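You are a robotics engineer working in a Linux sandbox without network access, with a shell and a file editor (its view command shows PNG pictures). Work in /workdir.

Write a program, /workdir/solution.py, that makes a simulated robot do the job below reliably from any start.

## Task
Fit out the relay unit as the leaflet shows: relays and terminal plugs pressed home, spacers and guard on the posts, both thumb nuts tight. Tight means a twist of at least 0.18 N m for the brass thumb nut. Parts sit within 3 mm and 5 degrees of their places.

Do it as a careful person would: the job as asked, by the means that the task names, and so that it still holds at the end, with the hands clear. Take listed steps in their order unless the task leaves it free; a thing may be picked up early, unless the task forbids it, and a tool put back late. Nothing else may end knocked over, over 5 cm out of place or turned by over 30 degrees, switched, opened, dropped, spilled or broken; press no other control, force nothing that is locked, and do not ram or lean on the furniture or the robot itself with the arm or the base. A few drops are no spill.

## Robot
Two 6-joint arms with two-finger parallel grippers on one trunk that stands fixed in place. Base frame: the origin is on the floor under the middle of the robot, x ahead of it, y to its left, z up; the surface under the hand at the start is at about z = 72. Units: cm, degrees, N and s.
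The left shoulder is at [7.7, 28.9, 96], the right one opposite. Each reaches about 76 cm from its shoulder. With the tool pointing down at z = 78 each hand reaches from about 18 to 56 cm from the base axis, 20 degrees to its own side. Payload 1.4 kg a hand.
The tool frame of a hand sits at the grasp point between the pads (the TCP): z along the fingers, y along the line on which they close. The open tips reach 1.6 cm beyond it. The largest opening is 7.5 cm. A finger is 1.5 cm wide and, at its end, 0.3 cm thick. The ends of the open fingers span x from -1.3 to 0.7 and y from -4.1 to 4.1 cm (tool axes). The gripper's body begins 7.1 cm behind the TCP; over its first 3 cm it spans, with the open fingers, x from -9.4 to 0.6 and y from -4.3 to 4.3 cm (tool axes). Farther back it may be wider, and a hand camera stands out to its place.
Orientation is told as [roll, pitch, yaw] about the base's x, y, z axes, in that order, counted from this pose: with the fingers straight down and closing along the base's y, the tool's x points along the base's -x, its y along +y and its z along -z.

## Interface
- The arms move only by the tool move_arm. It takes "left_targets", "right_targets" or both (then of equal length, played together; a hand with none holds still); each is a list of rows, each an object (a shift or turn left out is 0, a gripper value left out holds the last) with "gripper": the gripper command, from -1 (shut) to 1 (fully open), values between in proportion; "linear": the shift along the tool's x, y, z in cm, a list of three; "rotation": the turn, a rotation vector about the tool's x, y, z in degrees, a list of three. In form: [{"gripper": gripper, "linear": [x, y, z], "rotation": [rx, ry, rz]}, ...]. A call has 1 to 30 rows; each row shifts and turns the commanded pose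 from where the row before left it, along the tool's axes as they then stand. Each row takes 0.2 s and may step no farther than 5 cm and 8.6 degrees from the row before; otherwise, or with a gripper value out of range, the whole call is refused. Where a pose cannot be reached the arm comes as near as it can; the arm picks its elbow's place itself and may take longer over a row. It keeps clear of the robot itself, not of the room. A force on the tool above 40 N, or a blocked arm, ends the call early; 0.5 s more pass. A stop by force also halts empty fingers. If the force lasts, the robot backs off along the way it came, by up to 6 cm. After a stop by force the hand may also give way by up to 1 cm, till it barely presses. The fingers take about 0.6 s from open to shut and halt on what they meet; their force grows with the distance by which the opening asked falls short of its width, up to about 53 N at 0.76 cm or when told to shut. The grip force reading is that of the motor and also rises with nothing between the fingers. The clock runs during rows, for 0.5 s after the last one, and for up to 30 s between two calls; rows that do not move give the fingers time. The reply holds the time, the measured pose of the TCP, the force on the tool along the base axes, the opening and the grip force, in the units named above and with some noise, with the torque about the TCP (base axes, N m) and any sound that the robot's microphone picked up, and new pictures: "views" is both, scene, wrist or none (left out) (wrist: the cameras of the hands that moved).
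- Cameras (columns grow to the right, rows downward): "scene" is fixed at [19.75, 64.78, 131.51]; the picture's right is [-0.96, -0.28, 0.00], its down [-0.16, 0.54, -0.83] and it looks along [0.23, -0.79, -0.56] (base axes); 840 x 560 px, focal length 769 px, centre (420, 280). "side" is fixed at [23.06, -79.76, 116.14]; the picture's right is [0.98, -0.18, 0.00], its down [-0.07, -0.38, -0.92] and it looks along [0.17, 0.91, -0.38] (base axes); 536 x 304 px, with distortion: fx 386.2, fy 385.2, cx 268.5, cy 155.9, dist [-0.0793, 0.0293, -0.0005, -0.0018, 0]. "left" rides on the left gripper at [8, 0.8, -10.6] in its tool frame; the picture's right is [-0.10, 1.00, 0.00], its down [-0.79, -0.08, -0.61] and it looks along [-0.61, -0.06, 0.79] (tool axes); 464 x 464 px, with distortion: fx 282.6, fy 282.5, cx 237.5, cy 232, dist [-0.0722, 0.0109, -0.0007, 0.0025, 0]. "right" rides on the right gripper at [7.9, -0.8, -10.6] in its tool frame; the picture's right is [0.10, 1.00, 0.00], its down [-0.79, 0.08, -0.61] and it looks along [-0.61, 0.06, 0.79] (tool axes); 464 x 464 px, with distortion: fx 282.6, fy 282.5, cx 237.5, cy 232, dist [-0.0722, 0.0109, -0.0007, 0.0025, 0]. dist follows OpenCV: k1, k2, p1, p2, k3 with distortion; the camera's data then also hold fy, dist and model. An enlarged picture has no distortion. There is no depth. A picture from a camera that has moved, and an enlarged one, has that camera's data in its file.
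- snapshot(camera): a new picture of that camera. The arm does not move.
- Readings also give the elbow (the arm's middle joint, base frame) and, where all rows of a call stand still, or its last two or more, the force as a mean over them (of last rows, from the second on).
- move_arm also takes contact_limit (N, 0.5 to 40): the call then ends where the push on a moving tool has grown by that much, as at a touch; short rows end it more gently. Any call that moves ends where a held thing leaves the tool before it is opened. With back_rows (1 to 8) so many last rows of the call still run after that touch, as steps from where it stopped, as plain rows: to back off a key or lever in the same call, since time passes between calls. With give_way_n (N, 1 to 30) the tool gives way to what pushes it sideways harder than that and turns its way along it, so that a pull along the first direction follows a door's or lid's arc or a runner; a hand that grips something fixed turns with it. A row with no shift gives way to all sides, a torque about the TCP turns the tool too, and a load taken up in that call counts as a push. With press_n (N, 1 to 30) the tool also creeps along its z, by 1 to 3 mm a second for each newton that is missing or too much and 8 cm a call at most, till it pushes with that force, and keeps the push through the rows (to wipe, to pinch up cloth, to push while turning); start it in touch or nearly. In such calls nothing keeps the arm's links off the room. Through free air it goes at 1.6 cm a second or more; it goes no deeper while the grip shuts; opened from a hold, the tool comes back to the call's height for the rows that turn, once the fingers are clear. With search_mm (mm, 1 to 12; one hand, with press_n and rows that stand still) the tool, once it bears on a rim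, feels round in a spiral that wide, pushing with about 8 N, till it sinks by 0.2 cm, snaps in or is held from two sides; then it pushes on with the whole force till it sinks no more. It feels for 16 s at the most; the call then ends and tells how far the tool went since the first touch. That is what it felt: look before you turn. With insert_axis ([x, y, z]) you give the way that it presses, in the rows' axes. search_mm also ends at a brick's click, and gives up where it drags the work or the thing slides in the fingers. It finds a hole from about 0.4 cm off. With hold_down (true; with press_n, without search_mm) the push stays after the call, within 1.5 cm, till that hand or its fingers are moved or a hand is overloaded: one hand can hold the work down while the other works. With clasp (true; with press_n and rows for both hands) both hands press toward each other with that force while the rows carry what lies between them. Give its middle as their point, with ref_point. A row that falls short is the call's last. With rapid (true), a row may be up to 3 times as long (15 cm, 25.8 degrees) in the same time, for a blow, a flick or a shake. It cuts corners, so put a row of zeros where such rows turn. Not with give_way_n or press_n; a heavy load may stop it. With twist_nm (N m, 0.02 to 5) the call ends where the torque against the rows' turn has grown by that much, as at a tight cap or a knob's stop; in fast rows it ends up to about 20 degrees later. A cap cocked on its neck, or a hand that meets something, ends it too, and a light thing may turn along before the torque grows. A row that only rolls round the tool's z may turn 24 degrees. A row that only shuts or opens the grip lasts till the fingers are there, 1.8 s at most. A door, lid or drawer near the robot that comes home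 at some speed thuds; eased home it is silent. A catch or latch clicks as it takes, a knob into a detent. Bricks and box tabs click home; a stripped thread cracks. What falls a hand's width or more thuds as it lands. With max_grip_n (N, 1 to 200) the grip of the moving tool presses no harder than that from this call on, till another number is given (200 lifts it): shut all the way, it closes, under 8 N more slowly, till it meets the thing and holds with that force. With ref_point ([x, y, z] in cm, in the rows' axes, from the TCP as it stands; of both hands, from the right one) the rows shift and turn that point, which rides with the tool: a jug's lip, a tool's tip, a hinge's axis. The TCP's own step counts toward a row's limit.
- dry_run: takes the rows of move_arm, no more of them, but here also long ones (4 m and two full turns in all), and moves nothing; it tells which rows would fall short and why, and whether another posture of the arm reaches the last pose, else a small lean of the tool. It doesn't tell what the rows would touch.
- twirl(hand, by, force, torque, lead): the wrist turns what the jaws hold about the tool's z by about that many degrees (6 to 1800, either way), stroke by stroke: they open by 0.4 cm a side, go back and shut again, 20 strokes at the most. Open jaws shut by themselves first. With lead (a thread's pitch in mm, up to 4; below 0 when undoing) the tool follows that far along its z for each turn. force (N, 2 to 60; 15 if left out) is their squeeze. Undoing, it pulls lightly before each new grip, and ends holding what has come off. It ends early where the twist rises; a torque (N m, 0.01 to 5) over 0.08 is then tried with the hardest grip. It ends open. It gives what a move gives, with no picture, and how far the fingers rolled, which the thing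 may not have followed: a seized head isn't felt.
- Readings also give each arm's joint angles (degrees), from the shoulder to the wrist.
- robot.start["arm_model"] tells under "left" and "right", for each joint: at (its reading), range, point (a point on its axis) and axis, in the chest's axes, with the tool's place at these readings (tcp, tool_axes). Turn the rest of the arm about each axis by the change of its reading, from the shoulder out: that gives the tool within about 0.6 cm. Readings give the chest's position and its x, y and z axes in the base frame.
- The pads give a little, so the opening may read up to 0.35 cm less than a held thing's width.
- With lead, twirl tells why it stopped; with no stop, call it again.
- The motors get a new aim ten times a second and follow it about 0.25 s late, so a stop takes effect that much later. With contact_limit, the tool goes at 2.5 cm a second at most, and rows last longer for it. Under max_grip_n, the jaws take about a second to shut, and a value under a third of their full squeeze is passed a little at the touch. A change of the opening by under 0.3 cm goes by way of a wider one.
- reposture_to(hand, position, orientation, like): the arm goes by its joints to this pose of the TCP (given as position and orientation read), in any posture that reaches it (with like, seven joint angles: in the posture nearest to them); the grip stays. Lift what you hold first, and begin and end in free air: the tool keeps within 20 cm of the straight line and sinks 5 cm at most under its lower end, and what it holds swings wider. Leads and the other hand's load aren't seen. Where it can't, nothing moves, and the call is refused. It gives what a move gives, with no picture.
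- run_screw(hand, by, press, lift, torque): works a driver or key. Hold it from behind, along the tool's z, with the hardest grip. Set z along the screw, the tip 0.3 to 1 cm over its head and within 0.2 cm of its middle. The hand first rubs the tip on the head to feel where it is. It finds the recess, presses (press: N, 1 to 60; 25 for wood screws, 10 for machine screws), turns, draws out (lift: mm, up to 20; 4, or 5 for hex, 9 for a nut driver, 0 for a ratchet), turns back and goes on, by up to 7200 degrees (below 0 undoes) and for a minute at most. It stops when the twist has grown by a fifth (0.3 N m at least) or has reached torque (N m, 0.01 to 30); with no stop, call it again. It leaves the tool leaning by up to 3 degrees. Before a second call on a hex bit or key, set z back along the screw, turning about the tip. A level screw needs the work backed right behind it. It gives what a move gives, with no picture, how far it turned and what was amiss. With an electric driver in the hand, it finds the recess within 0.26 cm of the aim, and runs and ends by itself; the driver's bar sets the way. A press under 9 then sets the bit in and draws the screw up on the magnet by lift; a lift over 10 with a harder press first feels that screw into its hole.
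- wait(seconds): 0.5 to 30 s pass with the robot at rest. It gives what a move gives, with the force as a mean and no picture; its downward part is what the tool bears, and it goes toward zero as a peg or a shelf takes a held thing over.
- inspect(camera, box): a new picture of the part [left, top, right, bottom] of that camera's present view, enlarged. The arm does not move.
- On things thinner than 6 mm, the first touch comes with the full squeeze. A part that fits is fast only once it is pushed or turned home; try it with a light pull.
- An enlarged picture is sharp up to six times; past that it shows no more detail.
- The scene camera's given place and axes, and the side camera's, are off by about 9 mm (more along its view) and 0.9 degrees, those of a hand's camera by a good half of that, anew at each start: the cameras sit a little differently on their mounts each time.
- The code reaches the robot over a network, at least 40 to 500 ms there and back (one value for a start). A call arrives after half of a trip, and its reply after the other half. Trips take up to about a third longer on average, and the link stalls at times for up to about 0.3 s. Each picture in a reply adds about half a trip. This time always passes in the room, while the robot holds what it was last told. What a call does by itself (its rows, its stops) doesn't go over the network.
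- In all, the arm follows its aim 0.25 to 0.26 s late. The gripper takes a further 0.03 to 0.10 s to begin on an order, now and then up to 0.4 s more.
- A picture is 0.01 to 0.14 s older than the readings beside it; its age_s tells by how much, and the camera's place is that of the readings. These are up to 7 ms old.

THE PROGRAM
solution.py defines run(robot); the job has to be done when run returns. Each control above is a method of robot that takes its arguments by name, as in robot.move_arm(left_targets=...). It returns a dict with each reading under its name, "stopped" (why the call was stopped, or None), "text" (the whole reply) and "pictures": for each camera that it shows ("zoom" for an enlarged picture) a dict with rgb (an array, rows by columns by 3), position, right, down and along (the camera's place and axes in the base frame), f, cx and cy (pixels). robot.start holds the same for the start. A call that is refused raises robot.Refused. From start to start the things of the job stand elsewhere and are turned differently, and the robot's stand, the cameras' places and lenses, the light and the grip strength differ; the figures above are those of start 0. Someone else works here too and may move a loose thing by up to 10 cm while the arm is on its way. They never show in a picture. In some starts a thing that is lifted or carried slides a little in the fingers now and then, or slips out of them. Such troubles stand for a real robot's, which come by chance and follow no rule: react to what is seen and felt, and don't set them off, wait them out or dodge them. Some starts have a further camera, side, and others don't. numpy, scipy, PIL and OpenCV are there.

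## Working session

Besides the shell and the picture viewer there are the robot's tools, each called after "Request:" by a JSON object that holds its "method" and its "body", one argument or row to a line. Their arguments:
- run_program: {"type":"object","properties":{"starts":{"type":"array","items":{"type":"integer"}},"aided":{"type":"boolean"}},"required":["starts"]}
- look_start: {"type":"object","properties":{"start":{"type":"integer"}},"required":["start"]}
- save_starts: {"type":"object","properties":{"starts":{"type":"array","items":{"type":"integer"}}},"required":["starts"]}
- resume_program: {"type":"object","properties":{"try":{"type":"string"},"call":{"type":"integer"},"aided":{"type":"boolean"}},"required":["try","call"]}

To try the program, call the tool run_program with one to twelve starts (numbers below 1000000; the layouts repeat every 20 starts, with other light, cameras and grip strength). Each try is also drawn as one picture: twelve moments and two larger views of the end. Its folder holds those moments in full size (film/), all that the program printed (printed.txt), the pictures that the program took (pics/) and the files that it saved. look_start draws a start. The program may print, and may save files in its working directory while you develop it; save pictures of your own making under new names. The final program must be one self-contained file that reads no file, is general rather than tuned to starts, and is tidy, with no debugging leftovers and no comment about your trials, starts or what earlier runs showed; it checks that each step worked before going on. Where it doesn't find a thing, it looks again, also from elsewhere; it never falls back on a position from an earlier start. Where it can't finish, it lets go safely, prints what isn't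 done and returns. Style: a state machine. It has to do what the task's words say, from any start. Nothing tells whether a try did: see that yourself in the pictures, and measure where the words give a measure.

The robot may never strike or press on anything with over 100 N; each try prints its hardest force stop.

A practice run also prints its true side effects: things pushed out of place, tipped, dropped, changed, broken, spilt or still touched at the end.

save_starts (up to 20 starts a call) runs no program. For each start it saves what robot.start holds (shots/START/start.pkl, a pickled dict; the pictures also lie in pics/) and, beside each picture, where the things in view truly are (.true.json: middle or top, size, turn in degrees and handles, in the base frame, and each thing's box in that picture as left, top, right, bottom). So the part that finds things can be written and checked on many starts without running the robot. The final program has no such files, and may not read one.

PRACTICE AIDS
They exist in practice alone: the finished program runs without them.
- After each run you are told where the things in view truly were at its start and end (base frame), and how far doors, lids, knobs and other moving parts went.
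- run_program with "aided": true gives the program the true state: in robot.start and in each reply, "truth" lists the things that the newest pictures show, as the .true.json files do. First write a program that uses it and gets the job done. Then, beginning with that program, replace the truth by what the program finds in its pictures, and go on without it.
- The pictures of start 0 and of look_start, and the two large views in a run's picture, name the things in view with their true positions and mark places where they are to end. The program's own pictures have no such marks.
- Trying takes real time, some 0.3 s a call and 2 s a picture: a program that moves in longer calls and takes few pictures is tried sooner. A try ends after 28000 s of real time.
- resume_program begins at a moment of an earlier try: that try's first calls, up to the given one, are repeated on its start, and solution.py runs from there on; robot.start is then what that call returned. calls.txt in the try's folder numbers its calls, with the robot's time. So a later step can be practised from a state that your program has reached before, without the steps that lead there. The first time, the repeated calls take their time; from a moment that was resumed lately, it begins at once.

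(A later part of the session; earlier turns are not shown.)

```bash
cd /workdir; cat runs/011_start0/out.txt  | grep -v "^pic\|lower\|scene\|^unit\|in hand"  | cut -c1-150 | head -80
```

```text
mount True [-0.35 -0.36 -0.01 0.09 -0.39 0.06] x [-0.25 0.72 0.07 0.88 1.80 0.66 0.00 0.06 0.20 0.48 0.02 -0.00 0.18 -2.78 -0.74 0.04 -0.98 -0.23]
mount True [0.40 -0.06 -0.26 0.59 -0.04 -0.43] x [-0.11 0.56 -0.37 -2.81 -0.63 -3.90 -0.00 0.09 0.17 0.71 -0.19 -0.00 -1.56 -2.24 -0.49 -0.25 -0.99 -0

==== relay left width 2.7 tool at seat [-23.51 -23.51 -87.75]
at grasp [-0.01 0.02 0.09 -0.06 0.02 -0.02]
closed 2.63 2.7 30.7
error [0.01 0.19 0.23 0.86 -0.73 0.15]
   nudge [-0.03 0.12 -0.30 -0.29 0.20 0.08]
   nudge [-0.06 -0.04 -0.13 -0.07 0.45 -0.06]
   nudge [-0.02 -0.02 -0.11 0.21 0.18 0.01]
error [-0.04 0.17 -0.09 -0.44 0.18 0.14]
   nudge [0.04 0.03 -0.16 0.04 -0.18 0.07]
   nudge [0.07 -0.08 0.01 -0.02 0.16 -0.34]
   nudge [0.02 0.01 -0.24 -0.06 -0.08 0.31]
error [0.02 0.10 -0.23 -0.56 -0.62 0.37]
   nudge [-0.10 0.08 -0.12 0.08 -0.06 -0.04]
   nudge [-0.33 0.32 -0.31 0.61 1.13 0.08]
   nudge [-0.13 -0.01 -0.26 -0.02 0.04 -0.00]
   nudge [0.40 -0.15 0.44 -0.34 -0.45 0.09]
   nudge [-0.24 -0.00 -0.09 0.09 0.21 0.00]
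down 0.6 [0.22 -0.03 0.82 -0.13 -0.21 0.14] F [-11.00 7.00 0.80] w 2.63 | None | left joints allow a turn about the tool's z of: [60.0, -10.0]
down 0.29999999999999993 [0.19 -0.13 0.65 -0.23 -0.47 -0.31] F [-2.90 1.60 0.20] w 2.63 | None | left joints allow a turn about the tool's z of: [60.0
down 0 [-0.01 -0.17 0.68 -0.43 -0.54 -0.27] F [7.60 -3.90 1.70] w 2.63 | None | left joints allow a turn about the tool's z of: [60.0, -10.0]
down -0.3 [0.17 -0.20 0.64 -0.55 -0.61 0.27] F [-0.80 1.50 2.50] w 2.63 | None | left joints allow a turn about the tool's z of: [60.0, -10.0]
down -0.7 [0.25 -0.23 0.52 -0.83 -0.16 0.21] F [-9.60 5.00 7.90] w 2.63 | None | left joints allow a turn about the tool's z of: [60.0, -10.0]
seen [0.24 -0.38 0.64 -0.76 0.52 0.03]
press [0.26 -0.29 0.60 -6.39 -4.13 -1.68] F [-5.60 2.50 10.70] w 2.63 | None | left joints allow a turn about the tool's z of: [60.0, -180.0] the left
seen [0.24 -0.52 0.40 -6.00 -3.23 -1.84]

==== relay left width 2.7 tool at seat [-7.85 7.85 89.75]
at grasp [-0.03 -0.04 0.05 0.08 -0.02 -0.20]
closed 2.63 2.7 31.3
error [-0.21 -0.05 -0.13 -0.14 -0.56 -0.25]
   nudge [-0.13 0.09 -0.32 -0.21 0.24 0.20]
   nudge [-0.08 -0.11 -0.08 0.01 0.33 -0.10]
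   nudge [0.02 -0.04 -0.09 -0.02 -0.06 0.07]
   nudge [0.03 0.14 -0.23 0.29 0.11 0.15]
   nudge [0.02 0.04 -0.07 0.09 -0.08 -0.23]
error [-0.04 0.09 -0.11 0.66 -0.28 -0.32]
   nudge [0.15 0.01 0.14 -0.24 -0.11 0.12]
   nudge [0.06 -0.06 0.04 0.15 -0.33 -0.12]
   nudge [-0.04 0.09 -0.08 -0.13 0.17 0.17]
   nudge [-0.05 0.04 0.05 0.27 0.15 0.09]
   nudge [0.02 -0.18 0.28 -0.32 -0.02 -0.40]
error [0.03 -0.19 0.29 -0.35 0.02 -0.52]
   nudge [0.04 0.04 -0.09 -0.06 0.00 -0.11]
   nudge [-0.04 -0.01 -0.11 -0.07 0.00 -0.11]
   nudge [-0.07 0.03 -0.20 0.04 0.09 -0.12]
   nudge [-0.02 -0.03 0.04 -0.07 0.11 0.07]
down 0.6 [0.01 0.02 0.71 0.22 -0.10 0.12] F [-1.90 0.50 -0.20] w 2.63 | None | left joints allow a turn about the tool's z of: [30.0, 0.0]
down 0.29999999999999993 [0.05 0.07 0.61 0.23 0.09 0.09] F [-6.00 3.30 1.60] w 2.63 | None | left joints allow a turn about the tool's z of: [30.0, 0.
down 0 [0.07 0.08 0.51 0.13 -0.01 0.00] F [-0.30 0.20 2.60] w 2.63 | None | left joints allow a turn about the tool's z of: [30.0, 0.0]
down -0.3 [-0.04 -0.04 0.42 -0.75 0.14 -0.16] F [-0.10 1.00 6.20] w 2.63 | None | left joints allow a turn about the tool's z of: [30.0, 0.0]
down -0.7 [-0.05 -0.04 0.26 -0.77 -0.05 -0.02] F [2.60 1.10 8.50] w 2.63 | None | left joints allow a turn about the tool's z of: [30.0, 0.0]
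seen [0.04 0.04 0.40 -0.72 -0.01 0.05]
press [0.05 0.03 0.14 -1.08 0.49 -0.06] F [3.80 -2.40 -2.10] w 2.63 | stopped in row 5 (left hand): it sank and bears again, or is held from two sides
seen [0.06 0.03 0.04 -0.91 0.21 -0.26]

==== relay right width 2.7 tool at seat [23.51 -23.51 87.75]
at grasp [-0.05 0.00 0.01 0.16 0.05 -0.04]
closed 2.64 2.7 30.9
error [-0.05 0.19 0.17 0.89 0.36 0.02]
   nudge [-0.09 0.23 -0.08 0.10 0.06 0.29]
   nudge [0.08 0.01 0.02 0.11 0.06 0.08]
   nudge [-0.03 0.07 -0.07 -0.00 0.14 0.13]
   nudge [-0.02 0.01 -0.07 0.41 -0.36 -0.06]
error [-0.04 -0.11 -0.15 0.78 -0.70 -0.14]
   nudge [0.14 0.03 0.56 -0.14 -0.64 -0.17]
   nudge [0.15 -0.09 0.11 -0.25 -0.21 -0.23]
   nudge [-0.06 0.11 -0.05 -0.05 -0.04 0.15]
   nudge [0.04 -0.12 0.10 -0.15 0.14 -0.05]
   nudge [0.03 0.10 -0.04 0.05 -0.12 0.01]
error [0.13 -0.00 -0.08 1.30 -0.09 -0.61]
   nudge [0.02 0.14 0.02 0.40 0.05 0.18]
   nudge [-0.01 0.03 -0.11 -0.00 0.02 -0.01]
down 0.6 [-0.06 0.02 0.68 -0.11 -0.07 -0.35] F [-7.30 -6.10 0.70] w 2.63 | None | right joints allow a turn about the tool's z of: [180.0, -60.0]
down 0.29999999999999993 [0.06 -0.11 0.68 0.10 -0.06 -0.45] F [-1.10 0.00 3.00] w 2.63 | None | right joints allow a turn about the tool's z of: [180.
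down 0 [-0.01 0.04 0.58 -0.22 0.28 -0.37] F [-6.70 -4.70 3.40] w 2.63 | None | right joints allow a turn about the tool's z of: [180.0, -60.0]
down -0.3 [-0.04 0.05 0.50 0.19 0.21 -0.02] F [-3.50 -4.70 8.40] w 2.63 | None | right joints allow a turn about the tool's z of: [180.0, -60.0]
down -0.7 [-0.01 0.03 0.33 0.61 -0.21 -0.15] F [-1.10 -0.80 10.50] w 2.63 | None | right joints allow a turn about the tool's z of: [180.0, -60.0]
```

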